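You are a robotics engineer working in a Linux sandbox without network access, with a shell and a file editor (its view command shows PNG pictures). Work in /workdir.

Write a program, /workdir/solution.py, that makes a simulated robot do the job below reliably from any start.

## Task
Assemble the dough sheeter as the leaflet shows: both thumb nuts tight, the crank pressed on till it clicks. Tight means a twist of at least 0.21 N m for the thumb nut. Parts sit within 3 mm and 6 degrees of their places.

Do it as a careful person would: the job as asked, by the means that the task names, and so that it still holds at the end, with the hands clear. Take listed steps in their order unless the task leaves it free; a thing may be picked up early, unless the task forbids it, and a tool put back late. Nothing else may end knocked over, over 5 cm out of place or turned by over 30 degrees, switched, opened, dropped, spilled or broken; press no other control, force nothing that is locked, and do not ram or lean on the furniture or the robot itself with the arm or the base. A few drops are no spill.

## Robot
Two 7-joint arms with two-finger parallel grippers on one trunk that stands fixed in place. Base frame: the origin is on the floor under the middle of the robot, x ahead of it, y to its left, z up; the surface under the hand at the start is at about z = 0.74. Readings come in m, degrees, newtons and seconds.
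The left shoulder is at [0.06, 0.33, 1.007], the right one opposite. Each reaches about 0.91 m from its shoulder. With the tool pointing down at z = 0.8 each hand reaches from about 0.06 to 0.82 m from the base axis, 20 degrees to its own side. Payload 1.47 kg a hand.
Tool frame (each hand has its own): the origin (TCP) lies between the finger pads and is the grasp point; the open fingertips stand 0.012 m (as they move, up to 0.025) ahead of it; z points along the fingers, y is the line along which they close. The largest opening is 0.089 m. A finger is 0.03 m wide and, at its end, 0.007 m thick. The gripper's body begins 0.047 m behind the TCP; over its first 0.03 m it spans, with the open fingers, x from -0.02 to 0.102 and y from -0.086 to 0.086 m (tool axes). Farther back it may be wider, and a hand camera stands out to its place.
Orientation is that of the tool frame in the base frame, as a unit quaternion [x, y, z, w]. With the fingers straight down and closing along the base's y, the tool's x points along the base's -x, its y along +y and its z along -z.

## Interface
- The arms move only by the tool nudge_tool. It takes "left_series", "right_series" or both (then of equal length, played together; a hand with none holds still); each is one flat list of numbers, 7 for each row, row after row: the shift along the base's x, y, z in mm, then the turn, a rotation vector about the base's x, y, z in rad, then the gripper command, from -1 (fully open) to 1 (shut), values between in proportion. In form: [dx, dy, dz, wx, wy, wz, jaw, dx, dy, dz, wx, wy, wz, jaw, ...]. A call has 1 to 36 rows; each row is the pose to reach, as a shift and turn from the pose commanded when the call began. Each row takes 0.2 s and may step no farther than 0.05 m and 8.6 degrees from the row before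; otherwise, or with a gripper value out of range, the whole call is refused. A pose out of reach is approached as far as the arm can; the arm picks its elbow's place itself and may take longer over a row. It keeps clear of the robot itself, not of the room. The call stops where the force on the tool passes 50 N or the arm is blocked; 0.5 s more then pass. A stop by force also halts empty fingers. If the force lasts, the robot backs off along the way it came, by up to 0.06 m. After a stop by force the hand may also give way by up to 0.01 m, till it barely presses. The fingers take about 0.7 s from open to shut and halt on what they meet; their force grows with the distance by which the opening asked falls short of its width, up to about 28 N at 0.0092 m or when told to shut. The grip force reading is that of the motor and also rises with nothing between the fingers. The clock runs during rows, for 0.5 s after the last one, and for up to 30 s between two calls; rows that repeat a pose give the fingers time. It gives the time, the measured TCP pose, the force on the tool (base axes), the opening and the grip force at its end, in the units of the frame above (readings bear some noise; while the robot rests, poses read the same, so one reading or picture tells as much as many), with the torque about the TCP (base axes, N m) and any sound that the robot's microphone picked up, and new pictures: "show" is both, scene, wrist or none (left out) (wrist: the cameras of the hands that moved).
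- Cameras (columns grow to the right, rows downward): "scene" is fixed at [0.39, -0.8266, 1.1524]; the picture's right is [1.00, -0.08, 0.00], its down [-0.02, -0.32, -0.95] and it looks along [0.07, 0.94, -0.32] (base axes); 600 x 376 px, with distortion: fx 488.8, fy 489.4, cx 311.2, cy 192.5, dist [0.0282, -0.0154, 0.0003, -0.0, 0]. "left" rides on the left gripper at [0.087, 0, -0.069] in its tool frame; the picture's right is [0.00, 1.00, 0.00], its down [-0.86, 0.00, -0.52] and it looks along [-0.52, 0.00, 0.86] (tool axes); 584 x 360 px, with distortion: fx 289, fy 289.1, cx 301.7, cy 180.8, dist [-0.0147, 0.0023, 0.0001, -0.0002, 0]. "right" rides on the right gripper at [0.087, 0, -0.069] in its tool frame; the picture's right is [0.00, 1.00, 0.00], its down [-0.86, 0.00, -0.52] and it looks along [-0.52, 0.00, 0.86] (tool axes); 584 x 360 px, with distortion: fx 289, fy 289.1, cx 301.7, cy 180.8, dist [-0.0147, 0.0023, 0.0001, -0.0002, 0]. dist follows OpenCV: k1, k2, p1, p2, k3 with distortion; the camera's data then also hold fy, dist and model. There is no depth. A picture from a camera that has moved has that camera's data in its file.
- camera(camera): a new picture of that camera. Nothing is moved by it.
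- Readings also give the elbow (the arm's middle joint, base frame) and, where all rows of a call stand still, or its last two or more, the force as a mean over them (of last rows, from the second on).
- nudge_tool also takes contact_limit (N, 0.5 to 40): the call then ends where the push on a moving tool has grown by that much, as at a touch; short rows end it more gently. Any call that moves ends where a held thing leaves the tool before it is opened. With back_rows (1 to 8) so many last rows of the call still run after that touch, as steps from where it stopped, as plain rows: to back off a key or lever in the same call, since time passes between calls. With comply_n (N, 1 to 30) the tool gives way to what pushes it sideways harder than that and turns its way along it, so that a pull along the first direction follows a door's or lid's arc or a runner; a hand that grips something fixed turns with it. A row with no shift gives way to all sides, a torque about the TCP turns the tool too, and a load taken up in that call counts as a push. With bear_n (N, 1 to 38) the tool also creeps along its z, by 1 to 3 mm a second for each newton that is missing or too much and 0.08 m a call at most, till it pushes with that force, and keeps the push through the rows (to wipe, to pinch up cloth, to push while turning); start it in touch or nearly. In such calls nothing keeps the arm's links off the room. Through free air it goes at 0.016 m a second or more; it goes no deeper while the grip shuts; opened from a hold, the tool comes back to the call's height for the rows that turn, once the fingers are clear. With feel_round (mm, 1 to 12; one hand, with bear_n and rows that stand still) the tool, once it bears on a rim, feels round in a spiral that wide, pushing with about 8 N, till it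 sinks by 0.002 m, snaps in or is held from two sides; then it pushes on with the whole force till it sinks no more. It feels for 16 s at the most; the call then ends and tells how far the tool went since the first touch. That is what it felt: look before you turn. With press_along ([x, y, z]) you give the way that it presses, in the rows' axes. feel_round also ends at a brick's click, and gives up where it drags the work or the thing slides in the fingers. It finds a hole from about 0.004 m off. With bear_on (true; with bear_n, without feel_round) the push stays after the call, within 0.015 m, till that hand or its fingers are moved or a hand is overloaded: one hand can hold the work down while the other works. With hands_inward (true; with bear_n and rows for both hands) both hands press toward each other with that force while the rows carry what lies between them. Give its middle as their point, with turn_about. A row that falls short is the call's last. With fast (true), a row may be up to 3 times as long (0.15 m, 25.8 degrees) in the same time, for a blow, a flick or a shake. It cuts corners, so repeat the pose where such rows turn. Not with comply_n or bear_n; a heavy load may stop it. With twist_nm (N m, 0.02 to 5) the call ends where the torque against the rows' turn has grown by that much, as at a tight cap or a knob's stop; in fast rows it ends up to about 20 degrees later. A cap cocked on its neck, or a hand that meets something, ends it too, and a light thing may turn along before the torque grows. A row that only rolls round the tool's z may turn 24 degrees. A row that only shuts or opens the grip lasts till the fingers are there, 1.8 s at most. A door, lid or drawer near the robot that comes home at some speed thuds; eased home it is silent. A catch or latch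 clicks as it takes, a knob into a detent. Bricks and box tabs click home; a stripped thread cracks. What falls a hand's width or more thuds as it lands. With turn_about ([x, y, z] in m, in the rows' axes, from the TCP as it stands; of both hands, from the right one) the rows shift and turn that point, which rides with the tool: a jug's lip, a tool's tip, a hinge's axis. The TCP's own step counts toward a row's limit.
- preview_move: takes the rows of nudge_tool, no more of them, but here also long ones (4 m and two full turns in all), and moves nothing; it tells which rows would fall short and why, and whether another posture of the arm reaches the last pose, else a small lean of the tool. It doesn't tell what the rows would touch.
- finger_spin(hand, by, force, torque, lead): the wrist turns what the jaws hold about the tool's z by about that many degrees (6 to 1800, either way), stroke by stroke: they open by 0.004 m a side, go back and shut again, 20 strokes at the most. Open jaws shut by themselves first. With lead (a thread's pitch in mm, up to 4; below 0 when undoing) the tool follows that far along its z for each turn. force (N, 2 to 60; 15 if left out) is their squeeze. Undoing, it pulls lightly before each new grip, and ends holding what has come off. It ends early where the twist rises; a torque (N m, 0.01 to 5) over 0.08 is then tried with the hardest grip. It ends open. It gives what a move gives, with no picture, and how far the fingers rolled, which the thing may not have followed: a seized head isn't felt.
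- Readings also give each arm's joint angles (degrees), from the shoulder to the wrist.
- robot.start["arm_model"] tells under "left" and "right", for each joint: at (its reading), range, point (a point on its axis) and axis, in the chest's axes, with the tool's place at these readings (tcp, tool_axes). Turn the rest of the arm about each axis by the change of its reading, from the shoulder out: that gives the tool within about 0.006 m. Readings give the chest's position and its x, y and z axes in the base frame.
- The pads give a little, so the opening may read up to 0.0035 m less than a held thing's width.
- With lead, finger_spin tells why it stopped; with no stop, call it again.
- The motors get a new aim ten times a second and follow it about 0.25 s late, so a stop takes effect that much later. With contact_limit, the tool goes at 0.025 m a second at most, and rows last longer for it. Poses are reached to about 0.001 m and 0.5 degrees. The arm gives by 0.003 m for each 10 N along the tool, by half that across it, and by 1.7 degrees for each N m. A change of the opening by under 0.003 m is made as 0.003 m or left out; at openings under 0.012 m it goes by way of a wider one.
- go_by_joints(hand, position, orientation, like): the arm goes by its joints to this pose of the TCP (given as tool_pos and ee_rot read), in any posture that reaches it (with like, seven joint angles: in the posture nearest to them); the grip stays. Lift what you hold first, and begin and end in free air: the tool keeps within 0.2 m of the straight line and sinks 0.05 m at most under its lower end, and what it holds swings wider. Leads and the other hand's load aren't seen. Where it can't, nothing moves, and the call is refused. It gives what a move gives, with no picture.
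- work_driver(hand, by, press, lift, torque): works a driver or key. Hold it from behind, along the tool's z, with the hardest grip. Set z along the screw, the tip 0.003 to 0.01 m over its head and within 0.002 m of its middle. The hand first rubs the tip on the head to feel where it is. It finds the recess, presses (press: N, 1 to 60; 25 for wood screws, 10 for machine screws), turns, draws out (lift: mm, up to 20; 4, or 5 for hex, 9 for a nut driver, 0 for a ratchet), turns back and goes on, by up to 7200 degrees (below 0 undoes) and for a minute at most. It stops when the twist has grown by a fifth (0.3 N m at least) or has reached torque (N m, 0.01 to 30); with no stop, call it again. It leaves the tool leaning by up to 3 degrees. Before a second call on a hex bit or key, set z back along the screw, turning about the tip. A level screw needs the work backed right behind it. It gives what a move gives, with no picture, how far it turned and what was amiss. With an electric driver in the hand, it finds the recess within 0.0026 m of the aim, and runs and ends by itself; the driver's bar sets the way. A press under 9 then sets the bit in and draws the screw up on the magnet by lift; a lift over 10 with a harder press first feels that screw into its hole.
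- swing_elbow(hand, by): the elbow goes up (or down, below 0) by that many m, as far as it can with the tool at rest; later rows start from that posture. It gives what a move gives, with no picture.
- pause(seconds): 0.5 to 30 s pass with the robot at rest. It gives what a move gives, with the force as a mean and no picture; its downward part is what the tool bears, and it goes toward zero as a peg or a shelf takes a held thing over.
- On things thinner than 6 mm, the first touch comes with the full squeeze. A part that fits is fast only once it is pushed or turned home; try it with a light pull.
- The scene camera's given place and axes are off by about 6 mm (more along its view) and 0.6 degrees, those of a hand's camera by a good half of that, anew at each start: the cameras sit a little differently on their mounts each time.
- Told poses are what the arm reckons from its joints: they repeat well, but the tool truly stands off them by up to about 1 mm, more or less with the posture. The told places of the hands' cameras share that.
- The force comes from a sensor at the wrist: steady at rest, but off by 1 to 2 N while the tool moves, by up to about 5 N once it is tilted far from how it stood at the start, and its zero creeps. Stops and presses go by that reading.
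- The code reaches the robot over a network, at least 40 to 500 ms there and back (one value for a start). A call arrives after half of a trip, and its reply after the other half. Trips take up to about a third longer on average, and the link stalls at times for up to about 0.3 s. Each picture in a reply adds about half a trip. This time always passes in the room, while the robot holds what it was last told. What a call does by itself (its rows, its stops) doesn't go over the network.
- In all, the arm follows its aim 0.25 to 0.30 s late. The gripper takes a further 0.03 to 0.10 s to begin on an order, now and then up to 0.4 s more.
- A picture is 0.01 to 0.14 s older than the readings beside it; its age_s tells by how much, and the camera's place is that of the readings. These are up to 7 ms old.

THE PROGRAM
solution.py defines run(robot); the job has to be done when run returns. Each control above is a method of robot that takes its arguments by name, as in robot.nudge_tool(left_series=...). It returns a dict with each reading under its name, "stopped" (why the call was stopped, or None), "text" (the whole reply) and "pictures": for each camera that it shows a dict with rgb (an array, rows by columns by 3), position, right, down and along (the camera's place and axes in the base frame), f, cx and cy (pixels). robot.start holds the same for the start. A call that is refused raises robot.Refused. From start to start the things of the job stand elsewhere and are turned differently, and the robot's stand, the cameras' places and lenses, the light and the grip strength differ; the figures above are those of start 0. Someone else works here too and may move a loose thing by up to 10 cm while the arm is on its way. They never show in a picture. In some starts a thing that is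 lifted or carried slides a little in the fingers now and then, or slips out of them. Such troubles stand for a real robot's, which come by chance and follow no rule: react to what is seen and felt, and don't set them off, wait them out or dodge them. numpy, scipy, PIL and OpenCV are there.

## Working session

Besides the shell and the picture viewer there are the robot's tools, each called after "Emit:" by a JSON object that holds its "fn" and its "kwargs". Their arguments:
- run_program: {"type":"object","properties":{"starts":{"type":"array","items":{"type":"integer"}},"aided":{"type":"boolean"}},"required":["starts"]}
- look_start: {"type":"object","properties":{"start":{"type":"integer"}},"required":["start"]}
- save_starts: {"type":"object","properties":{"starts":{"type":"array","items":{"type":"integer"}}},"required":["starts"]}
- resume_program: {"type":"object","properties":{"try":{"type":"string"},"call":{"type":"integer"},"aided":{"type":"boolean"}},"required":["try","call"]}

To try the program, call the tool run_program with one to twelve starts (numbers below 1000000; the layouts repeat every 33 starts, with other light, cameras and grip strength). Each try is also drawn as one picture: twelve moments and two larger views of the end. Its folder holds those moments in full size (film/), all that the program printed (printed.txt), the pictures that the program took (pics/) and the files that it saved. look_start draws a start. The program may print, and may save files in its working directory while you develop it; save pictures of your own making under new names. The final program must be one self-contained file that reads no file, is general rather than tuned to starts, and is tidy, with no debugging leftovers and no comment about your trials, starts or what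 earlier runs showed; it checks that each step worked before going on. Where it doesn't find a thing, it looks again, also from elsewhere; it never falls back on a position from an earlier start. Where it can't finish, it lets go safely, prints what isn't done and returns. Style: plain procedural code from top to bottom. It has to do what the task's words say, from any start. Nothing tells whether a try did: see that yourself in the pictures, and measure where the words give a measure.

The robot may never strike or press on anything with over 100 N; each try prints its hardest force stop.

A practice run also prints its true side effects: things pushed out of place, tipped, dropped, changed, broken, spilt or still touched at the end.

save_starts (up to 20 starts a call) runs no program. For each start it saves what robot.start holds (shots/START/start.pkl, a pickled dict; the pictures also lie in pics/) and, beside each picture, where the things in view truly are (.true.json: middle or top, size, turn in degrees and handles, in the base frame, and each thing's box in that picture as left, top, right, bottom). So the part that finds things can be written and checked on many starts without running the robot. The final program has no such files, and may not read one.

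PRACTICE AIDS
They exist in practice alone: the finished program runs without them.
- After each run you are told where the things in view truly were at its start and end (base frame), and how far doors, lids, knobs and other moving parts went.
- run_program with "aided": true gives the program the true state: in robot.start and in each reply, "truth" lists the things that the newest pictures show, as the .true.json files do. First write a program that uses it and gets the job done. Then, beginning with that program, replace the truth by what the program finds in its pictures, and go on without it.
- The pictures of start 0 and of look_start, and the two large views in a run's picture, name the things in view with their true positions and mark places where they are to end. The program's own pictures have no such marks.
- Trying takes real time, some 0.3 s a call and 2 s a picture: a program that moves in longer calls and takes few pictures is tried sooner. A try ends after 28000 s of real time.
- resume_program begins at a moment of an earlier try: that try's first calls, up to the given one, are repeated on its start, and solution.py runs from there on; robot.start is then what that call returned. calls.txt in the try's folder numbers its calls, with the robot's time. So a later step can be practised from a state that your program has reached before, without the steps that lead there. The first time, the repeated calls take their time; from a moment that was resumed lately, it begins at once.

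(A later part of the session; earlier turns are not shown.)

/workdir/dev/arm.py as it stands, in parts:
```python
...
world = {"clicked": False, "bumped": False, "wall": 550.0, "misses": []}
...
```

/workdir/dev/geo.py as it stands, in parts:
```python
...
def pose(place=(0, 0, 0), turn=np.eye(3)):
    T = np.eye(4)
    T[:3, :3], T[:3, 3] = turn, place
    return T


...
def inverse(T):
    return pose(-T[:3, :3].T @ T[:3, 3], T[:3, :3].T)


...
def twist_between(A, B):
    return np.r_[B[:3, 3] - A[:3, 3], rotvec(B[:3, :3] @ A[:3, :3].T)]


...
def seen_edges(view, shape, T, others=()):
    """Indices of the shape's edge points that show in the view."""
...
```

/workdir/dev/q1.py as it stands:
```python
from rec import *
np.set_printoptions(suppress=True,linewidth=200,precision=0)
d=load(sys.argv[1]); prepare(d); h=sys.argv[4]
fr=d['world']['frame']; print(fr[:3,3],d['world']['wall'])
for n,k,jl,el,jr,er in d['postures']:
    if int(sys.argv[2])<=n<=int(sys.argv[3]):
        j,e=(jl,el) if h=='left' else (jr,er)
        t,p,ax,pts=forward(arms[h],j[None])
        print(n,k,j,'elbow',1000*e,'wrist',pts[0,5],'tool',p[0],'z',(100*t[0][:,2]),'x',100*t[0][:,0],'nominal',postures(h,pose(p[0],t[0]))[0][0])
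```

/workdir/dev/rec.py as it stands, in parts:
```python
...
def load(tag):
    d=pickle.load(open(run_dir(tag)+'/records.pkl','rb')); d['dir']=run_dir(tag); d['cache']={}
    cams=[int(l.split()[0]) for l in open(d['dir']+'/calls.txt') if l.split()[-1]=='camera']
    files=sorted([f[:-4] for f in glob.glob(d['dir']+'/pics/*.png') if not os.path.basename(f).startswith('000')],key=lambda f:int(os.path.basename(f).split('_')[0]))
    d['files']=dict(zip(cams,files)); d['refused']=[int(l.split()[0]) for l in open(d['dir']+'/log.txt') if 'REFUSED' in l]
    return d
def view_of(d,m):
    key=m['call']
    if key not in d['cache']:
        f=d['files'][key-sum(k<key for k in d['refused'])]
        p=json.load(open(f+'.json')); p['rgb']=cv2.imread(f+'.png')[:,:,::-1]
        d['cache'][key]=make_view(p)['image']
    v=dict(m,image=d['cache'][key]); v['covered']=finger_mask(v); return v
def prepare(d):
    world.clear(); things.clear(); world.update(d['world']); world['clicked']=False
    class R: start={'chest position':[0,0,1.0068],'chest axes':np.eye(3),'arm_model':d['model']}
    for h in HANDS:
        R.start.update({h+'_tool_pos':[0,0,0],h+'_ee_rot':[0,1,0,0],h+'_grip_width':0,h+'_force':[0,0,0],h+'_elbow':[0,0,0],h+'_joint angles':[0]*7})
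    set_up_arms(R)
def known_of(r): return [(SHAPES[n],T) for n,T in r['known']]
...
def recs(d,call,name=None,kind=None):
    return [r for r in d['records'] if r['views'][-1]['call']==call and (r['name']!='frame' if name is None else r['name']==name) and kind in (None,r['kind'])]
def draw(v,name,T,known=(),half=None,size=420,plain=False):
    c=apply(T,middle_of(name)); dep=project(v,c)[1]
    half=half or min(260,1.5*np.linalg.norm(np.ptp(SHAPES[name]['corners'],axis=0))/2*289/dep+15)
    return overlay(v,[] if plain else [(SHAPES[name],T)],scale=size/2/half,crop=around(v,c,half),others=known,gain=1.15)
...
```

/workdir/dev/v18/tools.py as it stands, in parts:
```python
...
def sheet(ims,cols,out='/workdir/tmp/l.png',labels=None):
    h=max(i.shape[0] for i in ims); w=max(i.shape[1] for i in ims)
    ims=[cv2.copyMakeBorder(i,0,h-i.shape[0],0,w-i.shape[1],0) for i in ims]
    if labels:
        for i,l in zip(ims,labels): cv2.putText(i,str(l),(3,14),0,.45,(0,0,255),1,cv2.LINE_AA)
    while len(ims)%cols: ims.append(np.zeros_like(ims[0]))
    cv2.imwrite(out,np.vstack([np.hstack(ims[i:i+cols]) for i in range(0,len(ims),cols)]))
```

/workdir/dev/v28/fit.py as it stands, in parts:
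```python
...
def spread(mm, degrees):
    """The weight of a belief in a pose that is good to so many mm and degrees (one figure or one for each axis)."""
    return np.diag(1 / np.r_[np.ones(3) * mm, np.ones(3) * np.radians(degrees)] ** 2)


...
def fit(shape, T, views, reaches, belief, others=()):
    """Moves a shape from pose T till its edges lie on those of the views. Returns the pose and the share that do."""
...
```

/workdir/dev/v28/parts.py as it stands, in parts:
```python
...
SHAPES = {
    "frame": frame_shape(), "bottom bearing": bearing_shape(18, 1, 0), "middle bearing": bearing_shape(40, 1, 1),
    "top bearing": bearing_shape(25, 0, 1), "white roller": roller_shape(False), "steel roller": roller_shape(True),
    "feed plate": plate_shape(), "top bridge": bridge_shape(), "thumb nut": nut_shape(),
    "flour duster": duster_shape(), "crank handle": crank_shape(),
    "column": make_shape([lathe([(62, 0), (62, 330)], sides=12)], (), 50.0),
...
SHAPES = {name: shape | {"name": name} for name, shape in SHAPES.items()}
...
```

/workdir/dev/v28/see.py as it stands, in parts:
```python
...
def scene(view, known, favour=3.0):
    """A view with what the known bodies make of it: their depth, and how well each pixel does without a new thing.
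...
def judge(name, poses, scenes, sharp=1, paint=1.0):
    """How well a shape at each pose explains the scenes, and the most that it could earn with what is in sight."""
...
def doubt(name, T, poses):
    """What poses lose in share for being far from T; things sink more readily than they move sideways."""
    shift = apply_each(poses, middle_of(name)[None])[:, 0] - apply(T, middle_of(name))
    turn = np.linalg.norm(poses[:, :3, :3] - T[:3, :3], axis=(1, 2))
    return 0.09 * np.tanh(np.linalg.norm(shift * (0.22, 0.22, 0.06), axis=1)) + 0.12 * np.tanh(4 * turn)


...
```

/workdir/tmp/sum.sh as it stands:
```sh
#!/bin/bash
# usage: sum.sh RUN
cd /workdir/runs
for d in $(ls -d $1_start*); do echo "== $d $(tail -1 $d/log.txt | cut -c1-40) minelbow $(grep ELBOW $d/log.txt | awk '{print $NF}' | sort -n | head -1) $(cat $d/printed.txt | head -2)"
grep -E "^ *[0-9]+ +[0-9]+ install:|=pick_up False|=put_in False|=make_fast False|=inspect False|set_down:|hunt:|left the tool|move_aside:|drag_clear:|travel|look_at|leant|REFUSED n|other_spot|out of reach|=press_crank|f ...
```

```bash
cd /workdir; tmp/sum.sh 032 420; awk '/install: flour duster/{n++} n==1' runs/032_start424/log.txt | cut -c1-220 | head -40; grep -n "duster" runs/032_start424/log.txt | cut -c1-200 | head -8
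```

```text
== 032_start423  933 2110 END real 2153.14 cpu 309.22 MB minelbow 151.43 
== 032_start424  909 1876 END real 2005.00 cpu 314.04 MB minelbow  aborted
  thumb nut: 484:travel 484:=pick_upFalse
  flour duster: 688:set_down: 713:SLIP 713:travel 713:=put_inFalse 722:=inspectFalse 722:hunt: 860:drag_clear: 872:drag_clear: 885:drag_clear: 903:=inspectFalse 903:hunt:
== 032_start425  479  741 END real 817.04 cpu 103.18 MB  minelbow  aborted
  middle bearing: 308:=put_inFalse 308:set_down: 439:=put_inFalse 439:set_down:
== 032_start426  865 2027 END real 2127.17 cpu 317.77 MB minelbow  
  middle bearing: 264:SLIP 264:travel 264:=put_inFalse
  steel roller: 354:SLIP 354:travel 354:=put_inFalse 370:=pick_upFalse 384:=pick_upFalse 398:=pick_upFalse 412:=pick_upFalse
  feed plate: 572:=pick_upFalse
  thumb nut: 701:travel 701:=pick_upFalse 727:set_down:
== 032_start427  936 2024 END real 2244.59 cpu 396.11 MB minelbow 129.35 
  top bearing: 434:set_down: 467:=pick_upFalse 482:=pick_upFalse 500:=pick_upFalse 516:=pick_upFalse 531:=pick_upFalse 548:=pick_upFalse 566:=pick_upFalse 584:set_down: 627:move_aside: 651:set_down:
== 032_start428  685 1636 END real 1758.60 cpu 252.48 MB minelbow  
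 673 1452 install: flour duster <0.0 0.0 160.0|0 0 0>
 673 1452  inspect: flour duster<189.8 -78.2 5.1|1 90 -1>s0.43
 680 1462   search flour duster<189.5 -78.2 5.5|1 90 -1>s0.56 True err[-0.2 1.0 0.1]t89
 680 1462   refind flour duster (677, 680) [-0.2 0.1 0.1 1.0 -0.4 -0.4] 0.46 err[-0.1 1.0 -0.2]t89
 680 1462  =inspect True
 680 1462  plan flour duster<189.5 -78.2 5.5|1 90 -1>s0.56 <0.0 0.0 160.0|0 0 0> -> (right c8.6 grip(w37 c0.5 tip[6.0 0.0 1.4] z[1.0 0.0 0.0]) tool<190.8 -78.2 23.7|180 -2 -0> spot=<-70.0 -230.1 18.6|69 69 -69>)
 680 1462  pick_up: right flour duster<189.5 -78.2 5.5|1 90 -1>s0.56 <189.5 -78.2 5.5|1 90 -1> grip(w37 c0.5 tip[6.0 0.0 1.4] z[1.0 0.0 0.0])
 684 1484   refind flour duster (684) [-0.0 -0.1 -0.6 -0.0 -0.6 0.0] 0.49 err[-0.2 1.0 -0.6]t89
 687 1490   jaws right 0 -> 36.30 F [0.6 -0.1 0.8]
 687 1490   lift_off: right
 688 1492   =lift_off True
 688 1492  =pick_up True
 688 1492  set_down: right <-70.0 -230.1 18.6|69 69 -69>
 692 1498   refind flour duster (692) [0.1 0.5 -0.5 -0.1 -0.0 0.1] 0.44 err[0.3 0.5 -0.4]t89
 694 1502   >>  TOUCH right at [-70.1 -231.4 34.9] F [0.1 0.4 1.2] w 36.30
 695 1503   jaws right 45.00 -> 45.60 F [0.1 0.2 1.2]
 697 1505  =set_down True
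 697 1505  inspect: flour duster<-69.5 -229.6 16.8|69 69 -69>s0.00
 703 1512   search flour duster<-69.3 -230.5 17.5|69 69 -69>s0.49 True err[-0.1 0.4 -0.1]t89
 703 1512   refind flour duster (700, 703) [0.2 -0.7 0.5 0.3 0.5 -0.2] 0.43 err[-0.2 0.5 -0.3]t89
 703 1512  =inspect True
 703 1512  plan flour duster<-69.3 -230.5 17.5|69 69 -69>s0.49 <0.0 0.0 160.0|0 0 0> -> (right c5.0 grip(w37 c1.4 tip[-4.8 0.0 -3.8] z[0.5 0.0 -0.9]) tool<-65.0 -247.6 33.8|-93 -80 -39> spot=None)
 703 1512  pick_up: right flour duster<-69.3 -230.5 17.5|69 69 -69>s0.49 <-69.3 -230.5 17.5|62 80 -80> grip(w37 c1.4 tip[-4.8 0.0 -3.8] z[0.5 0.0 -0.9])
 707 1529   refind flour duster (707) [-0.6 0.8 -0.6 -0.2 -0.0 0.0] 0.51 err[-0.8 1.2 -0.7]t89
 710 1534   jaws right 0 -> 36.30 F [-0.2 -0.3 1.9]
 710 1534   lift_off: right
 711 1536   =lift_off True
 711 1536  =pick_up True
 711 1536  put_in: right <0.0 0.0 160.0|0 0 0>
 711 1536   choose_goal right <0.0 0.0 160.0|0 0 0> -> (<0.0 0.0 160.0|0 0 -120>, 0.00)
 713 1538   >>  stopped in row 5 (right hand): the held thing left the tool right at [-60.6 -228.0 110.8] F [0.4 -0.6 1.5] w 0.00
 713 1538   travel right <8.6 14.9 224.0|139 80 -37> -> False
 713 1538   line_up right <0.0 0.0 160.0|0 0 0> -> None
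 713 1538  =put_in False
 713 1538  inspect: flour duster<-65.1 -213.1 20.9|56 76 -85>s0.00
 715 1543   >>  heard: thud right at [-74.2 -207.9 114.6] F [0.1 0.0 0.7] w 88.80
 719 1548   search flour duster<-60.5 -221.1 29.2|157 -13 -16>s-0.63 False err[484.7 334.6 763.7]t89
 719 1548   refind flour duster (716, 719) [0.4 -0.2 -6.2 -0.2 -0.1 -0.2] -0.24 err[480.5 342.6 749.1]t89
 722 1555   search flour duster<-46.2 -179.9 28.8|-9 2 -150>s-0.61 False err[499.0 375.7 763.1]t89
 722 1555   refind flour duster (716, 719, 722) [0.2 -0.1 -0.0 -0.4 0.0 0.5] -0.27 err[480.3 342.7 755.3]t89
516: 673 1452 install: flour duster <0.0 0.0 160.0|0 0 0>
517: 673 1452  inspect: flour duster<189.8 -78.2 5.1|1 90 -1>s0.43
518: 680 1462   search flour duster<189.5 -78.2 5.5|1 90 -1>s0.56 True err[-0.2 1.0 0.1]t89
519: 680 1462   refind flour duster (677, 680) [-0.2 0.1 0.1 1.0 -0.4 -0.4] 0.46 err[-0.1 1.0 -0.2]t89
521: 680 1462  plan flour duster<189.5 -78.2 5.5|1 90 -1>s0.56 <0.0 0.0 160.0|0 0 0> -> (right c8.6 grip(w37 c0.5 tip[6.0 0.0 1.4] z[1.0 0.0 0.0]) tool<190.8 -78.2 23.7|180 -2 -0> spot=<-70.0 -230.1 1
522: 680 1462  pick_up: right flour duster<189.5 -78.2 5.5|1 90 -1>s0.56 <189.5 -78.2 5.5|1 90 -1> grip(w37 c0.5 tip[6.0 0.0 1.4] z[1.0 0.0 0.0])
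523: 684 1484   refind flour duster (684) [-0.0 -0.1 -0.6 -0.0 -0.6 0.0] 0.49 err[-0.2 1.0 -0.6]t89
529: 692 1498   refind flour duster (692) [0.1 0.5 -0.5 -0.1 -0.0 0.1] 0.44 err[0.3 0.5 -0.4]t89
```

```bash
cd /workdir; awk '/install: middle bearing/{n++} n==1' runs/032_start425/log.txt | cut -c1-200 | head -110
```

```text
 189  319 install: middle bearing <0.0 -85.0 78.0|0 0 0>
 189  319  inspect: middle bearing<-208.0 57.8 4.6|-5 -90 -5>s0.51
 197  329   search middle bearing<-207.8 59.0 4.8|-5 -90 -5>s0.51 True err[0.3 -0.4 0.4]t90
 197  329   refind middle bearing (193, 197) [0.2 1.2 0.2 0.1 -0.0 0.3] 0.52 err[0.3 -0.4 0.4]t90
 197  329  =inspect True
 197  329  plan middle bearing<-207.8 59.0 4.8|-5 -90 -5>s0.51 <0.0 -85.0 78.0|0 0 0> -> (right c5.0 grip(w23 c0.5 tip[-0.1 0.0 -9.2] z[-0.5 0.0 -0.9]) tool<-220.1 60.3 17.1|153 -8 88> spot=None)
 197  329  pick_up: right middle bearing<-207.8 59.0 4.8|-5 -90 -5>s0.51 <-207.8 59.0 4.8|-5 -90 -5> grip(w23 c0.5 tip[-0.1 0.0 -9.2] z[-0.5 0.0 -0.9])
 204  351   refind middle bearing (204) [-0.3 -0.2 0.5 -0.0 -0.2 -0.3] 0.54 err[-0.0 -0.6 0.8]t90
 207  356   jaws right 0 -> 23.20 F [0.3 -0.2 -0.4]
 207  356   lift_off: right
 209  363    >>  TOUCH right at [-118.0 60.8 48.1] F [-0.5 -0.4 -0.6] w 23.20
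 209  363   =lift_off True
 209  363  =pick_up True
 209  363  put_in: right <0.0 -85.0 78.0|0 0 0>
 209  363   choose_goal right <0.0 -85.0 78.0|0 0 0> -> (<0.0 -85.0 78.0|0 0 0>, 0.53)
 213  368   refind middle bearing (213) [-1.1 0.1 2.7 -0.1 -4.1 0.0] 0.45 err[5.8 -0.1 2.0]t0
 213  368   refind frame (213) [0.3 0.0 -0.1 -0.0 -0.2 0.0] 0.54 
 215  372   refind middle bearing (215) [-0.2 0.1 -0.1 0.0 0.0 -0.0] 0.47 err[4.6 0.3 1.4]t4
 215  372   refind frame (215) [0.1 -0.1 0.1 -0.0 -0.0 -0.1] 0.50 
 215  372   line_up right <0.0 -85.0 78.0|0 0 0> -> (<14.1 -85.2 87.5|-172 0 53>, 0.53)
 217  375   >>  TOUCH right at [14.9 -84.6 153.3] F [-0.3 -0.6 0.1] w 22.80
 217  375   bear: right [0.0 -0.0 -1.0] 2
 218  392    >>  the right tool went since the first touch: [0.0015, 0.0037, -0.0016] right at [16.4 -80.8 151.7] F [0.0 -0.7 6.3] w 22.80
 218  392   =bear None
 220  394   choose_goal right <0.0 -85.0 78.0|0 0 0> -> (<0.0 -85.0 78.0|0 0 0>, 3.37)
 223  396   refind middle bearing (223) [-0.1 0.0 0.1 -0.1 -0.0 -0.0] 0.46 err[5.0 0.7 1.4]t4
 223  396   refind frame (223) [0.4 0.1 -0.1 -0.1 -0.2 -0.0] 0.50 
 224  398   >>  TOUCH right at [13.1 -86.4 176.4] F [-0.8 -0.7 0.3] w 22.80
 226  399   refind middle bearing (226) [-0.7 0.1 -0.9 -0.2 -0.4 0.0] 0.52 err[4.2 0.7 0.7]t4
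 226  399   refind frame (226) [-0.1 0.0 -0.3 -0.1 -0.1 -0.0] 0.50 
 227  401   >>  TOUCH right at [13.8 -85.8 175.9] F [-0.5 -0.6 0.2] w 22.80
 229  402   refind middle bearing (229) [-0.2 -0.0 -0.0 -0.1 0.0 0.0] 0.51 err[4.6 0.2 0.8]t4
 229  402   refind frame (229) [-0.3 -0.0 0.1 -0.1 -0.1 -0.0] 0.53 
 230  405   >>  TOUCH right at [14.8 -86.3 166.1] F [0.8 -0.1 -0.3] w 22.80
 232  406   refind middle bearing (232) [-0.1 0.0 -0.0 -0.0 0.0 0.1] 0.52 err[3.6 -0.3 -0.0]t4
 232  406   refind frame (232) [-0.1 -0.1 -0.2 -0.1 -0.1 -0.1] 0.48 
 234  409   refind middle bearing (234) [-0.2 -0.0 0.0 0.0 0.0 0.0] 0.52 err[3.6 -0.3 0.7]t4
 234  409   refind frame (234) [0.4 -0.0 0.1 -0.0 -0.1 -0.1] 0.50 
 234  409   line_up right <0.0 -85.0 78.0|0 0 0> -> (<15.6 -85.4 88.1|-172 0 53>, 3.37)
 236  412   >>  TOUCH right at [15.6 -86.2 153.1] F [-0.2 -0.4 0.4] w 22.80
 239  415   >>  TOUCH right at [16.2 -86.4 153.3] F [-0.5 -0.5 0.2] w 22.80
 242  418   >>  TOUCH right at [15.8 -85.9 153.1] F [-0.2 -0.4 0.2] w 22.80
 245  421   >>  TOUCH right at [15.2 -85.4 153.3] F [-0.2 -0.6 0.2] w 22.80
 248  424   >>  TOUCH right at [14.8 -86.0 153.2] F [-0.1 -0.5 0.5] w 22.80
 251  428   >>  TOUCH right at [14.9 -87.3 153.4] F [-0.1 -0.4 0.2] w 22.80
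 254  431   >>  TOUCH right at [16.6 -87.3 153.2] F [-0.3 -0.1 0.2] w 22.80
 256  432   choose_goal right <0.0 -85.0 78.0|0 0 0> -> (<0.0 -85.0 78.0|0 0 0>, 1.80)
 259  434   refind middle bearing (259) [-0.8 -0.5 0.0 0.5 0.0 -0.3] 0.52 err[3.5 -0.1 0.8]t4
 259  434   refind frame (259) [0.4 0.1 0.1 -0.0 -0.2 0.1] 0.52 
 261  437   refind middle bearing (261) [0.1 -0.0 -0.0 0.1 0.0 -0.1] 0.56 err[2.9 -0.1 0.1]t4
 261  437   refind frame (261) [0.0 0.3 -0.1 0.0 -0.0 -0.1] 0.51 
 261  437   line_up right <0.0 -85.0 78.0|0 0 0> -> (<16.0 -84.5 87.9|172 0 -53>, 1.80)
 263  440   >>  TOUCH right at [15.8 -84.8 153.5] F [-0.3 -0.6 0.3] w 22.80
 263  440   bear: right [0.0 -0.0 -1.0] 2
 264  455    >>  the right tool went since the first touch: [0.004, -0.0004, -0.0178] | stopped in row 2 (right hand): it sank and bears again, or is held from two sides right at [19.8 -85.4 135.3] F 
 264  455   =bear None
 267  458   >>  TOUCH right at [19.6 -84.7 134.9] F [3.3 0.1 -3.6] w 22.80
 270  461   >>  TOUCH right at [19.8 -84.7 135.7] F [-0.1 -0.9 -3.0] w 22.80
 273  464   >>  TOUCH right at [19.5 -84.6 133.3] F [0.8 0.0 -4.9] w 22.80
 276  467   >>  TOUCH right at [19.4 -85.3 133.7] F [2.0 1.7 -3.8] w 22.80
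 279  470   >>  TOUCH right at [19.6 -85.7 133.9] F [0.4 0.0 -2.8] w 22.80
 282  473   >>  TOUCH right at [19.4 -85.3 134.3] F [-0.2 0.3 -3.2] w 22.80
 285  476   >>  TOUCH right at [19.6 -84.7 134.7] F [-1.8 -0.2 -2.8] w 22.80
 288  480   >>  TOUCH right at [19.7 -84.9 136.1] F [-1.4 -0.6 -1.2] w 22.80
 291  483   >>  TOUCH right at [19.7 -84.8 134.3] F [1.0 -2.6 -3.8] w 22.80
 294  486   >>  TOUCH right at [19.1 -84.5 134.0] F [3.1 -1.0 -1.2] w 22.80
 297  489   >>  TOUCH right at [19.6 -85.1 132.6] F [2.4 0.3 -3.7] w 22.80
 300  492   >>  TOUCH right at [19.2 -85.7 133.7] F [2.6 0.2 -2.8] w 22.80
 303  495   >>  TOUCH right at [19.4 -85.8 133.7] F [-0.3 1.3 -5.0] w 22.80
 306  498   >>  TOUCH right at [19.6 -85.8 134.0] F [-2.1 1.7 -2.7] w 22.80
 308  500  =put_in False
 308  500  set_down: right <-208.4 58.6 5.2|-5 -90 -5>
 313  508   refind middle bearing (313) [-0.0 0.2 0.1 -0.2 -0.0 -0.1] 0.50 err[-0.3 -0.6 3.0]t86
 315  512   >>  TOUCH right at [-218.0 60.2 24.9] F [0.8 0.1 -0.2] w 22.80
 316  513   jaws right 31.00 -> 30.40 F [0.6 0.0 -0.2]
 318  515  =set_down True
 318  515  inspect: middle bearing<-207.9 59.3 9.0|-5 -90 -5>s0.00
 321  522   >> swing_elbow  left at [-95.6 425.8 337.3] F [-0.3 -0.2 -0.4] w 88.80
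 331  534   search middle bearing<-208.2 59.4 4.2|-5 -90 -5>s0.57 True err[0.1 0.3 -0.1]t90
 331  534   refind middle bearing (327, 331) [-0.4 0.2 -4.7 0.2 0.8 0.6] 0.53 err[0.0 0.3 -0.1]t90
 331  534  =inspect True
 331  534  plan middle bearing<-208.2 59.4 4.2|-5 -90 -5>s0.57 <0.0 -85.0 78.0|0 0 0> -> (right c5.0 grip(w23 c0.4 tip[1.1 0.0 10.9] z[0.5 0.0 0.9]) tool<-218.9 60.5 15.6|153 -8 88> spot=None)
 331  534  pick_up: right middle bearing<-208.2 59.4 4.2|-5 -90 -5>s0.57 <-208.2 59.4 4.2|5 90 -5> grip(w23 c0.4 tip[1.1 0.0 10.9] z[0.5 0.0 0.9])
 339  555   refind middle bearing (339) [-0.2 -0.3 1.6 -0.0 -0.1 -0.4] 0.59 err[-0.2 -0.0 1.5]t90
 342  560   jaws right 0 -> 23.20 F [0.3 -0.3 -0.4]
 342  560   lift_off: right
 344  567    >>  TOUCH right at [-115.5 60.6 47.8] F [-0.6 0.5 -0.2] w 22.80
 344  567   =lift_off True
 344  567  =pick_up True
 344  567  put_in: right <0.0 -85.0 78.0|0 0 0>
 344  567   choose_goal right <0.0 -85.0 78.0|0 0 0> -> (<0.0 -85.0 78.0|0 180 0>, 3.49)
 348  573   refind middle bearing (348) [-0.9 0.2 2.9 0.0 -3.0 -0.0] 0.48 err[5.0 0.2 1.3]t0
 348  573   refind frame (348) [0.2 -0.3 0.2 -0.0 -0.2 0.0] 0.54 
 348  573   choose_goal right <0.0 -85.0 78.0|0 0 0> -> (<0.0 -85.0 78.0|0 180 0>, 6.55)
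 352  576   refind middle bearing (352) [-0.5 -0.1 -0.0 -0.2 0.0 -0.2] 0.46 err[4.7 0.4 1.1]t3
 352  576   refind frame (352) [0.1 0.3 0.0 0.0 -0.2 0.1] 0.50 
 353  578   >>  TOUCH right at [12.5 -85.0 173.0] F [-0.2 -0.2 -0.2] w 22.80
 355  580   refind middle bearing (355) [-0.1 0.2 -0.0 -0.3 0.0 -0.1] 0.48 err[5.1 0.3 1.9]t3
 355  580   refind frame (355) [-0.2 0.1 -0.0 -0.0 -0.1 -0.0] 0.53 
 357  582   refind middle bearing (357) [0.1 0.0 -0.0 0.0 -0.0 0.0] 0.46 err[4.8 0.2 1.1]t3
 357  582   refind frame (357) [-0.4 0.1 0.2 -0.0 -0.1 -0.0] 0.47 
 357  582   line_up right <0.0 -85.0 78.0|0 0 0> -> (<12.6 -85.3 85.3|-172 -1 51>, 6.55)
 359  586   >>  TOUCH right at [12.9 -85.3 151.2] F [-0.7 0.1 0.6] w 22.80
 361  588   choose_goal right <0.0 -85.0 78.0|0 0 0> -> (<0.0 -85.0 78.0|0 180 -0>, 6.25)
 364  589   refind middle bearing (364) [0.0 0.0 0.0 0.0 -0.0 0.1] 0.45 err[5.1 -0.1 0.9]t3
 364  589   refind frame (364) [-0.0 0.1 -0.0 0.1 -0.2 0.1] 0.51 
 366  592   refind middle bearing (366) [0.3 0.0 -0.0 0.1 0.0 0.1] 0.47 err[5.2 0.1 1.5]t3
 366  592   refind frame (366) [-0.3 0.1 0.2 0.0 -0.0 -0.1] 0.48 
 366  592   line_up right <0.0 -85.0 78.0|0 0 0> -> (<12.2 -85.4 85.2|-172 -0 51>, 6.25)
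 368  596   >>  TOUCH right at [12.6 -85.3 151.3] F [0.4 -0.3 0.5] w 22.80
```

```bash
cd /workdir/dev; export OMP_NUM_THREADS=1 OPENBLAS_NUM_THREADS=1; cat rec.py; python3 rec.py 32_425 "204:middle bearing" "213:middle bearing" "215:middle bearing" "313:middle bearing"; python3 q1.py 32_425 205 213 right | cut -c1-170
```

```text
import pickle,json,glob,sys,os
from job import *
from tools import overlay,around,sheet
def run_dir(tag):
    r,s=tag.split('_'); return f'/workdir/runs/{int(r):03d}_start{s}'
def load(tag):
    d=pickle.load(open(run_dir(tag)+'/records.pkl','rb')); d['dir']=run_dir(tag); d['cache']={}
    cams=[int(l.split()[0]) for l in open(d['dir']+'/calls.txt') if l.split()[-1]=='camera']
    files=sorted([f[:-4] for f in glob.glob(d['dir']+'/pics/*.png') if not os.path.basename(f).startswith('000')],key=lambda f:int(os.path.basename(f).split('_')[0]))
    d['files']=dict(zip(cams,files)); d['refused']=[int(l.split()[0]) for l in open(d['dir']+'/log.txt') if 'REFUSED' in l]
    return d
def view_of(d,m):
    key=m['call']
    if key not in d['cache']:
        f=d['files'][key-sum(k<key for k in d['refused'])]
        p=json.load(open(f+'.json')); p['rgb']=cv2.imread(f+'.png')[:,:,::-1]
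        d['cache'][key]=make_view(p)['image']
    v=dict(m,image=d['cache'][key]); v['covered']=finger_mask(v); return v
def prepare(d):
    world.clear(); things.clear(); world.update(d['world']); world['clicked']=False
    class R: start={'chest position':[0,0,1.0068],'chest axes':np.eye(3),'arm_model':d['model']}
    for h in HANDS:
        R.start.update({h+'_tool_pos':[0,0,0],h+'_ee_rot':[0,1,0,0],h+'_grip_width':0,h+'_force':[0,0,0],h+'_elbow':[0,0,0],h+'_joint angles':[0]*7})
    set_up_arms(R)
def known_of(r): return [(SHAPES[n],T) for n,T in r['known']]
def scenes_of(d,r):
    if r['frame'] is not None: world['frame']=r['frame']
    return [scene(view_of(d,m),known_of(r)) for m in r['views']]
def recs(d,call,name=None,kind=None):
    return [r for r in d['records'] if r['views'][-1]['call']==call and (r['name']!='frame' if name is None else r['name']==name) and kind in (None,r['kind'])]
def draw(v,name,T,known=(),half=None,size=420,plain=False):
    c=apply(T,middle_of(name)); dep=project(v,c)[1]
    half=half or min(260,1.5*np.linalg.norm(np.ptp(SHAPES[name]['corners'],axis=0))/2*289/dep+15)
    return overlay(v,[] if plain else [(SHAPES[name],T)],scale=size/2/half,crop=around(v,c,half),others=known,gain=1.15)
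if __name__=='__main__':
    d=load(sys.argv[1]); ims=[]; labels=[]
    for a in sys.argv[2:]:
        call,_,name=a.partition(':'); r=recs(d,int(call),name or None)[-1]
        v=view_of(d,r['views'][-1]); ims.append(draw(v,r['name'],r['pose'],known_of(r))); labels.append(f"{call} {r['name']} {r['share']:.2f}")
    sheet(ims,min(3,len(ims)),labels=labels)
[425.  30. 753.] 646.1174112764114
205 nudge_tool [ 98.  29.   2. 124. -63.  71. 152.] elbow [  33. -143. 1237.] wrist [ -6.  78. 967.] tool [177.  93. 786.] z [ 86. -10. -50.] x [50. -5. 87.] nominal [ 99
206 nudge_tool [ 96.  31.  -0. 124. -66.  68. 154.] elbow [  41. -135. 1231.] wrist [ 21.  77. 952.] tool [204.  90. 770.] z [ 86. -10. -50.] x [49. -5. 87.] nominal [ 95
207 nudge_tool [ 96.  31.  -0. 124. -66.  68. 154.] elbow [  41. -135. 1231.] wrist [ 21.  77. 952.] tool [204.  90. 770.] z [ 86. -10. -50.] x [49. -5. 87.] nominal [ 95
208 nudge_tool [ 95.  29.   0. 125. -66.  68. 152.] elbow [  43. -144. 1239.] wrist [ 21.  75. 965.] tool [204.  89. 784.] z [ 86. -10. -50.] x [50. -5. 87.] nominal [ 95
209 nudge_tool [ 86.  26.  -6. 126. -75.  61. 148.] elbow [  76. -154. 1246.] wrist [122.  70. 979.] tool [307.  91. 800.] z [ 86. -10. -50.] x [50. -5. 87.] nominal [ 81
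211 nudge_tool [ 47.  23. -22.  91.  20.  96.  21.] elbow [ 185. -226. 1256.] wrist [ 499.  -81. 1198.] tool [438. -54. 948.] z [-50.   0. -87.] x [ 87.   1. -50.] nomina
212 nudge_tool [ 46.  24. -22.  91.  20.  95.  21.] elbow [ 186. -226. 1256.] wrist [ 500.  -82. 1193.] tool [438. -56. 944.] z [-50.  -0. -87.] x [ 87.   0. -50.] nomina
```

View /workdir/tmp/l.png

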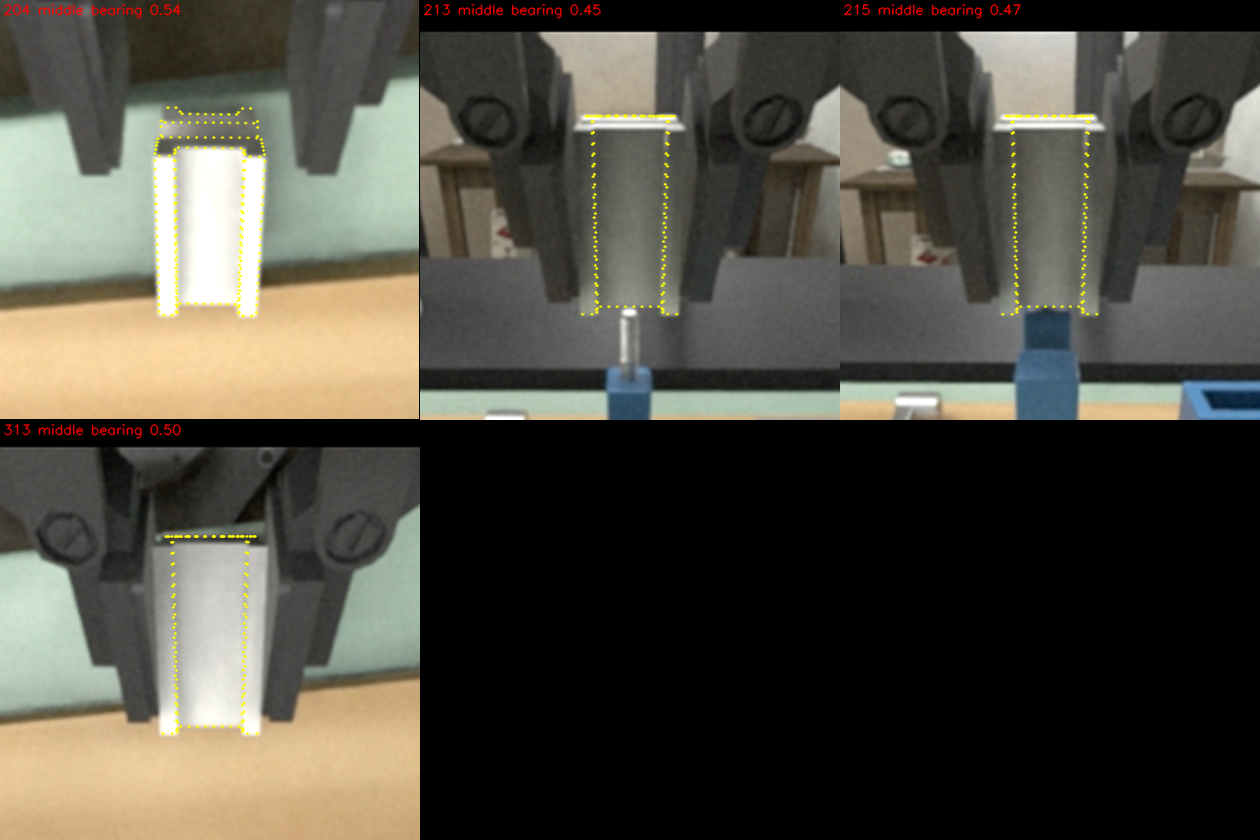

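```bash
cd /workdir/dev; export OMP_NUM_THREADS=1 OPENBLAS_NUM_THREADS=1; cat > q13.py <<'E'
from rec import *
np.set_printoptions(suppress=True,linewidth=200,precision=1)
d=load('32_425'); prepare(d); ims=[]
for call in (213,215,348):
    r=recs(d,call,'middle bearing')[-1]; world['frame']=r['frame']
    sc=[scene(view_of(d,r['views'][0]),known_of(r),0.7)]; name=r['name']
    t=min([t for t in r['truth'] if t['name']==name],key=lambda t:np.linalg.norm(1000*np.array(t['centre'])-r['pose'][:3,3]))
    Tt=pose(1000*np.array(t['centre']),r['start'][:3,:3] if call!=215 else (r['views'][0]['tool']@inverse(r0['views'][0]['tool'])@r0['start'])[:3,:3])
    if call==213: r0=r
    wide,narrow,axes=r['args']; turn=np.kron(np.eye(2),axes); belief=turn@spread(narrow[:3],narrow[3:])@turn.T
    for lab,T0 in (('est',r['pose']),('true',Tt)):
        T,oe=fit(SHAPES[name],T0,sc,(4,3,3,2,2,1.5,1.5),belief,sc[0]['known'])
        e,p=judge(name,T[None],sc,1,0.5)
        print(call,lab,'err',T[:3,3]-Tt[:3,3],np.degrees(twist_between(Tt,T)[3:]),'on_edges %.2f earned %.0f possible %.0f doubt %.3f'%(oe,e[0],p[0],doubt(name,r['start'],T[None])[0]), 'n',len(seen_edges(sc[0],SHAPES[name],T,sc[0]['known'])))
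        v=dict(sc[0]); v['image']=v['image']*np.where(v['covered'],0.6,1)[...,None].astype(np.float32)+v['covered'][...,None]*np.float32((50,0,0))
        ims.append(draw(v,name,T,known_of(r)))
sheet(ims[:2]+ims[4:],4)
E
python3 q13.py
```

```text
213 est err [5.8 0.  2. ] [-0.2 -4.1  0.1] on_edges 0.36 earned 152 possible 248 doubt 0.071 n 137
213 true err [ 0.2 -0.1 -0.1] [-0.1 -1.5 -0.1] on_edges 0.34 earned 151 possible 249 doubt 0.098 n 140
215 est err [4.6 0.4 1.5] [-0.1 -4.  -0. ] on_edges 0.36 earned 157 possible 249 doubt 0.007 n 137
215 true err [0.4 0.  0.3] [ 0.2  0.7 -0.1] on_edges 0.45 earned 145 possible 242 doubt 0.120 n 139
348 est err [4.9 0.3 1.3] [-0.1 -3.  -0. ] on_edges 0.45 earned 143 possible 235 doubt 0.060 n 132
348 true err [ 0.3 -0.1  0. ] [ 0.   0.9 -0. ] on_edges 0.36 earned 120 possible 241 doubt 0.086 n 138
```

View /workdir/tmp/l.png

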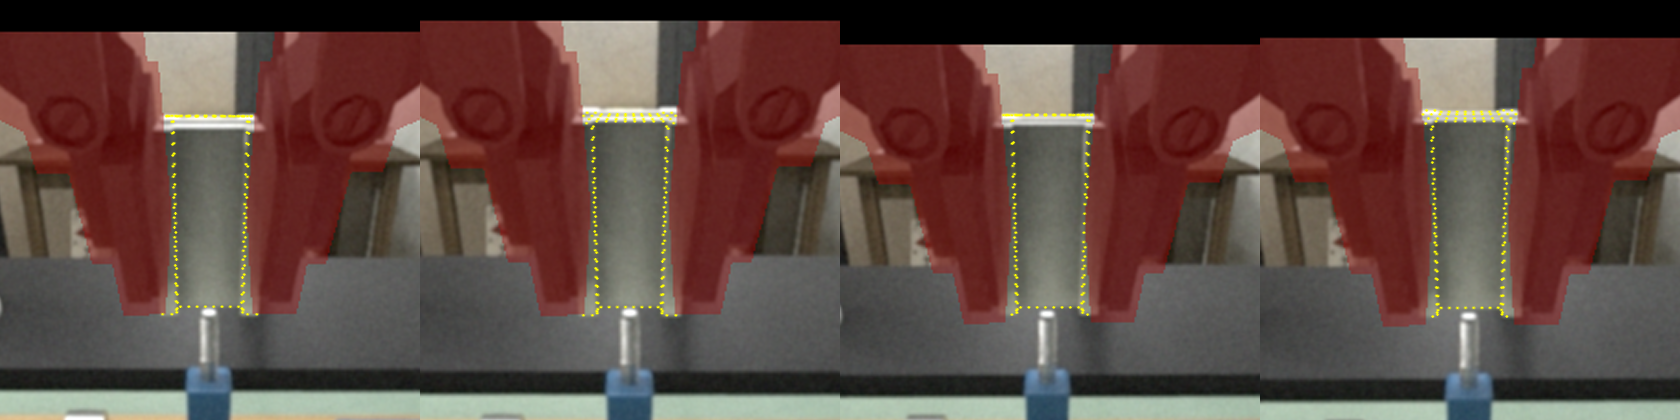

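```bash
cd /workdir; awk '$1>=430 && $1<=655' runs/032_start427/log.txt | grep -v "refind frame\|=inspect\|ELBOW\|lift_off\| inspect:\|pick_up:" | cut -c1-215 | head -75
```

```text
 430  776   refind top bearing (430) [-0.0 0.2 -1.2 -0.1 -0.1 -0.0] 0.64 err[0.4 0.2 -0.1]t90
 433  781   jaws right 0 -> 25.20 F [0.2 -0.1 -0.1]
 434  782  =pick_up True
 434  782  set_down: right <90.0 150.0 11.5|30 110 110>
 435  784   >> swing_elbow  right at [-217.1 229.7 29.1] F [-0.1 -0.2 -0.6] w 25.20
 438  792   by_joints right <-248.0 105.8 347.3|-142 -111 -0> -> None
 438  792   straighten right -> None
 441  800   refind top bearing (441) [-0.1 -0.1 0.1 -0.1 -0.1 0.1] 0.65 err[0.2 -0.2 -0.4]t90
 443  804   >>  TOUCH right at [90.3 150.7 27.0] F [0.0 -0.1 0.2] w 25.20
 444  805   jaws right 33.00 -> 32.40 F [-0.1 -0.1 -0.4]
 446  807  =set_down True
 447  809   >>   right at [89.6 149.4 236.4] F [-0.2 -0.2 -0.5] w 32.40
 448  810   >>   right at [88.6 147.3 241.6] F [0.2 -0.2 -0.2] w 32.40
 449  814   by_joints right <-45.6 -2.1 347.1|-164 -73 0> -> None
 449  814   straighten right -> None
 451  820   >> swing_elbow  left at [-95.5 432.5 336.9] F [-0.4 0.2 0.6] w 88.70
 460  832   search top bearing<90.8 149.8 12.0|29 110 111>s0.66 True err[0.9 -0.9 1.8]t90
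 460  832   refind top bearing (456, 460) [0.5 -0.6 1.9 0.3 0.1 -0.0] 0.62 err[0.9 -0.9 1.8]t90
 460  832  plan top bearing<90.8 149.8 12.0|29 110 111>s0.66 <0.0 85.0 110.7|0 0 0> -> (left c9.4 grip(w34 c1.4 tip[0.0 3.0 1.2] z[0.0 0.9 -0.5]) tool<97.5 161.4 30.1|139 81 -37> spot=<70.0 280.0 12.5|0 -0 180>)
 464  850   refind top bearing (464) [0.3 0.6 0.1 -0.1 0.1 0.1] 0.57 err[1.2 -0.3 1.9]t90
 466  852   >>  TOUCH left at [105.0 175.0 55.9] F [0.7 0.9 0.5] w 42.50
 467  853  =pick_up False
 474  862   search top bearing<90.6 149.7 12.0|-88 23 -23>s0.64 True err[0.7 -1.0 1.9]t90
 474  862   refind top bearing (470, 474) [-0.3 -0.1 0.1 -0.0 -0.2 0.1] 0.61 err[0.7 -1.0 1.9]t90
 474  862  plan top bearing<90.6 149.7 12.0|-88 23 -23>s0.64 <0.0 85.0 110.7|0 0 0> -> (left c8.7 grip(w34 c1.5 tip[0.0 -2.1 -4.9] z[0.0 0.7 -0.7]) tool<96.7 160.4 31.4|70 -120 29> spot=<60.0 280.0 12.5|0 0 60>)
 479  880   refind top bearing (479) [0.5 0.8 0.2 -0.7 0.3 0.2] 0.52 err[1.2 -0.2 2.1]t90
 481  883   >>  TOUCH left at [108.5 181.4 55.4] F [1.4 0.7 0.6] w 42.80
 482  884  =pick_up False
 492  895   search top bearing<90.7 149.8 12.1|29 111 111>s0.67 True err[0.8 -1.0 1.9]t90
 492  895   refind top bearing (487, 492) [0.2 0.1 0.1 0.0 -0.0 0.1] 0.64 err[0.8 -1.0 1.9]t90
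 492  895  plan top bearing<90.7 149.8 12.1|29 111 111>s0.67 <0.0 85.0 110.7|0 0 0> -> (left c10.9 grip(w34 c1.2 tip[0.0 1.7 -1.0] z[0.0 0.9 -0.5]) tool<96.2 159.5 31.5|139 81 -37> spot=<90.0 150.0 12.5|0 -0 180>)
 497  914   refind top bearing (497) [0.4 0.7 -0.1 -0.3 0.1 -0.0] 0.59 err[1.3 -0.2 1.8]t90
 499  916   >>  TOUCH left at [103.8 173.6 56.1] F [0.7 0.5 1.0] w 42.80
 500  918  =pick_up False
 507  926   search top bearing<90.8 149.9 11.9|-88 23 -23>s0.65 True err[0.9 -0.9 1.8]t90
 507  926   refind top bearing (503, 507) [0.1 0.1 -0.2 0.1 -0.3 0.1] 0.61 err[1.0 -0.9 1.8]t90
 507  926  plan top bearing<90.8 149.9 11.9|-88 23 -23>s0.65 <0.0 85.0 110.7|0 0 0> -> (left c13.2 grip(w34 c1.2 tip[0.0 -1.7 -1.0] z[0.0 -0.9 -0.5]) tool<96.4 159.6 31.4|139 81 -37> spot=<60.0 280.0 12.5|0 0 -30>)
 513  946   refind top bearing (513) [0.1 0.6 0.4 -0.2 0.1 -0.1] 0.59 err[1.0 -0.3 2.1]t90
 515  949   >>  TOUCH left at [103.4 173.1 56.0] F [0.4 0.9 0.9] w 43.20
 516  950  =pick_up False
 523  959   search top bearing<90.5 149.8 12.2|-88 23 -23>s0.64 True err[0.6 -1.0 2.1]t90
 523  959   refind top bearing (519, 523) [-0.4 -0.1 0.3 -0.0 -0.1 -0.0] 0.61 err[0.6 -1.0 2.1]t90
 523  959  plan top bearing<90.5 149.8 12.2|-88 23 -23>s0.64 <0.0 85.0 110.7|0 0 0> -> (left c10.8 grip(w34 c1.5 tip[0.0 -2.1 -4.9] z[0.0 0.7 -0.7]) tool<96.5 160.5 31.6|70 -120 29> spot=<60.0 280.0 12.5|0 -0 90>)
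 528  976   refind top bearing (528) [0.5 0.8 -0.0 -0.0 0.0 -0.2] 0.52 err[1.1 -0.2 2.1]t90
 530  978   >>  TOUCH left at [108.1 181.0 55.0] F [0.7 1.7 1.3] w 42.80
 531  979  =pick_up False
 540  990   search top bearing<90.7 149.7 12.4|30 110 111>s0.65 True err[0.9 -1.0 2.2]t90
 540  990   refind top bearing (535, 540) [0.3 -0.0 0.3 0.2 -0.0 -0.3] 0.61 err[0.9 -1.0 2.3]t90
 540  990  plan top bearing<90.7 149.7 12.4|30 110 111>s0.65 <0.0 85.0 110.7|0 0 0> -> (left c12.7 grip(w34 c1.5 tip[0.0 -2.1 -4.9] z[0.0 0.7 -0.7]) tool<96.9 160.4 31.8|69 -120 29> spot=<60.0 280.0 12.5|0 0 60>)
 545 1008   refind top bearing (545) [0.2 0.7 0.1 -0.3 0.1 0.3] 0.54 err[1.1 -0.4 2.4]t90
 547 1011   >>  TOUCH left at [108.1 181.2 55.4] F [0.7 1.4 0.7] w 42.80
 548 1012  =pick_up False
 558 1024   search top bearing<90.8 149.9 11.8|29 111 111>s0.65 True err[0.9 -0.9 1.7]t90
 558 1024   refind top bearing (553, 558) [0.0 0.1 -0.6 -0.1 -0.2 0.4] 0.60 err[0.9 -0.9 1.7]t90
 558 1024  plan top bearing<90.8 149.9 11.8|29 111 111>s0.65 <0.0 85.0 110.7|0 0 0> -> (left c15.2 grip(w34 c1.2 tip[0.0 -1.7 -1.0] z[0.0 -0.9 -0.5]) tool<96.3 159.6 31.3|139 81 -37> spot=<50.0 280.0 12.5|0 0 -30>)
 563 1041   refind top bearing (563) [0.2 0.3 0.1 -0.2 0.1 -0.0] 0.58 err[1.1 -0.6 1.7]t90
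 565 1044   >>  TOUCH left at [103.5 172.0 55.9] F [0.8 0.5 0.5] w 43.20
 566 1045  =pick_up False
 574 1054   search top bearing<90.7 149.9 12.0|-88 23 -23>s0.64 True err[0.8 -0.9 1.9]t90
 574 1054   refind top bearing (570, 574) [-0.1 0.1 0.2 -0.0 -0.2 -0.1] 0.59 err[0.8 -0.9 1.9]t90
 574 1054  plan top bearing<90.7 149.9 12.0|-88 23 -23>s0.64 <0.0 85.0 110.7|0 0 0> -> (left c17.0 grip(w34 c1.5 tip[0.0 0.0 0.0] z[0.0 0.9 -0.5]) tool<96.7 160.5 33.2|139 81 -37> spot=<90.0 150.0 12.5|0 -0 180>)
 580 1074   refind top bearing (580) [-0.0 0.2 -0.0 -0.3 0.0 0.0] 0.57 err[0.8 -0.7 1.9]t90
 583 1079   jaws left 0 -> 34.00 F [0.7 1.1 0.1]
 584 1081  =pick_up True
 584 1081  set_down: left <90.0 150.0 12.5|0 -0 180>
 590 1091   refind top bearing (590) [0.1 1.5 0.3 -0.4 0.1 0.1] 0.73 err[0.2 0.8 1.6]t1
 592 1095   >>  TOUCH left at [89.7 170.5 25.3] F [3.3 1.9 0.6] w 34.00
 593 1096   jaws left 42.00 -> 41.90 F [3.0 1.7 0.2]
 595 1098  =set_down True
 605 1111   search top bearing<89.8 148.6 13.3|0 0 -0>s0.56 True err[0.9 -1.2 1.2]t0
 605 1111   refind top bearing (600, 605) [-0.2 -1.3 -0.1 -0.2 0.1 0.2] 0.56 err[0.9 -1.2 1.2]t0
 605 1111  plan top bearing<89.8 148.6 13.3|0 0 -0>s0.56 <0.0 85.0 110.7|0 0 0> -> (left c0.9 grip(w23 c0.8 tip[0.0 0.0 -6.0] z[0.0 0.0 -1.0]) tool<89.8 148.6 32.3|-180 0 0> spot=None)
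 609 1118   refind top bearing (609) [0.0 0.3 0.1 -0.0 -0.3 -0.1] 0.60 err[0.9 -0.9 1.3]t0
 612 1122   jaws left 0 -> 22.90 F [-0.5 0.2 1.0]
 613 1124  =pick_up True
```

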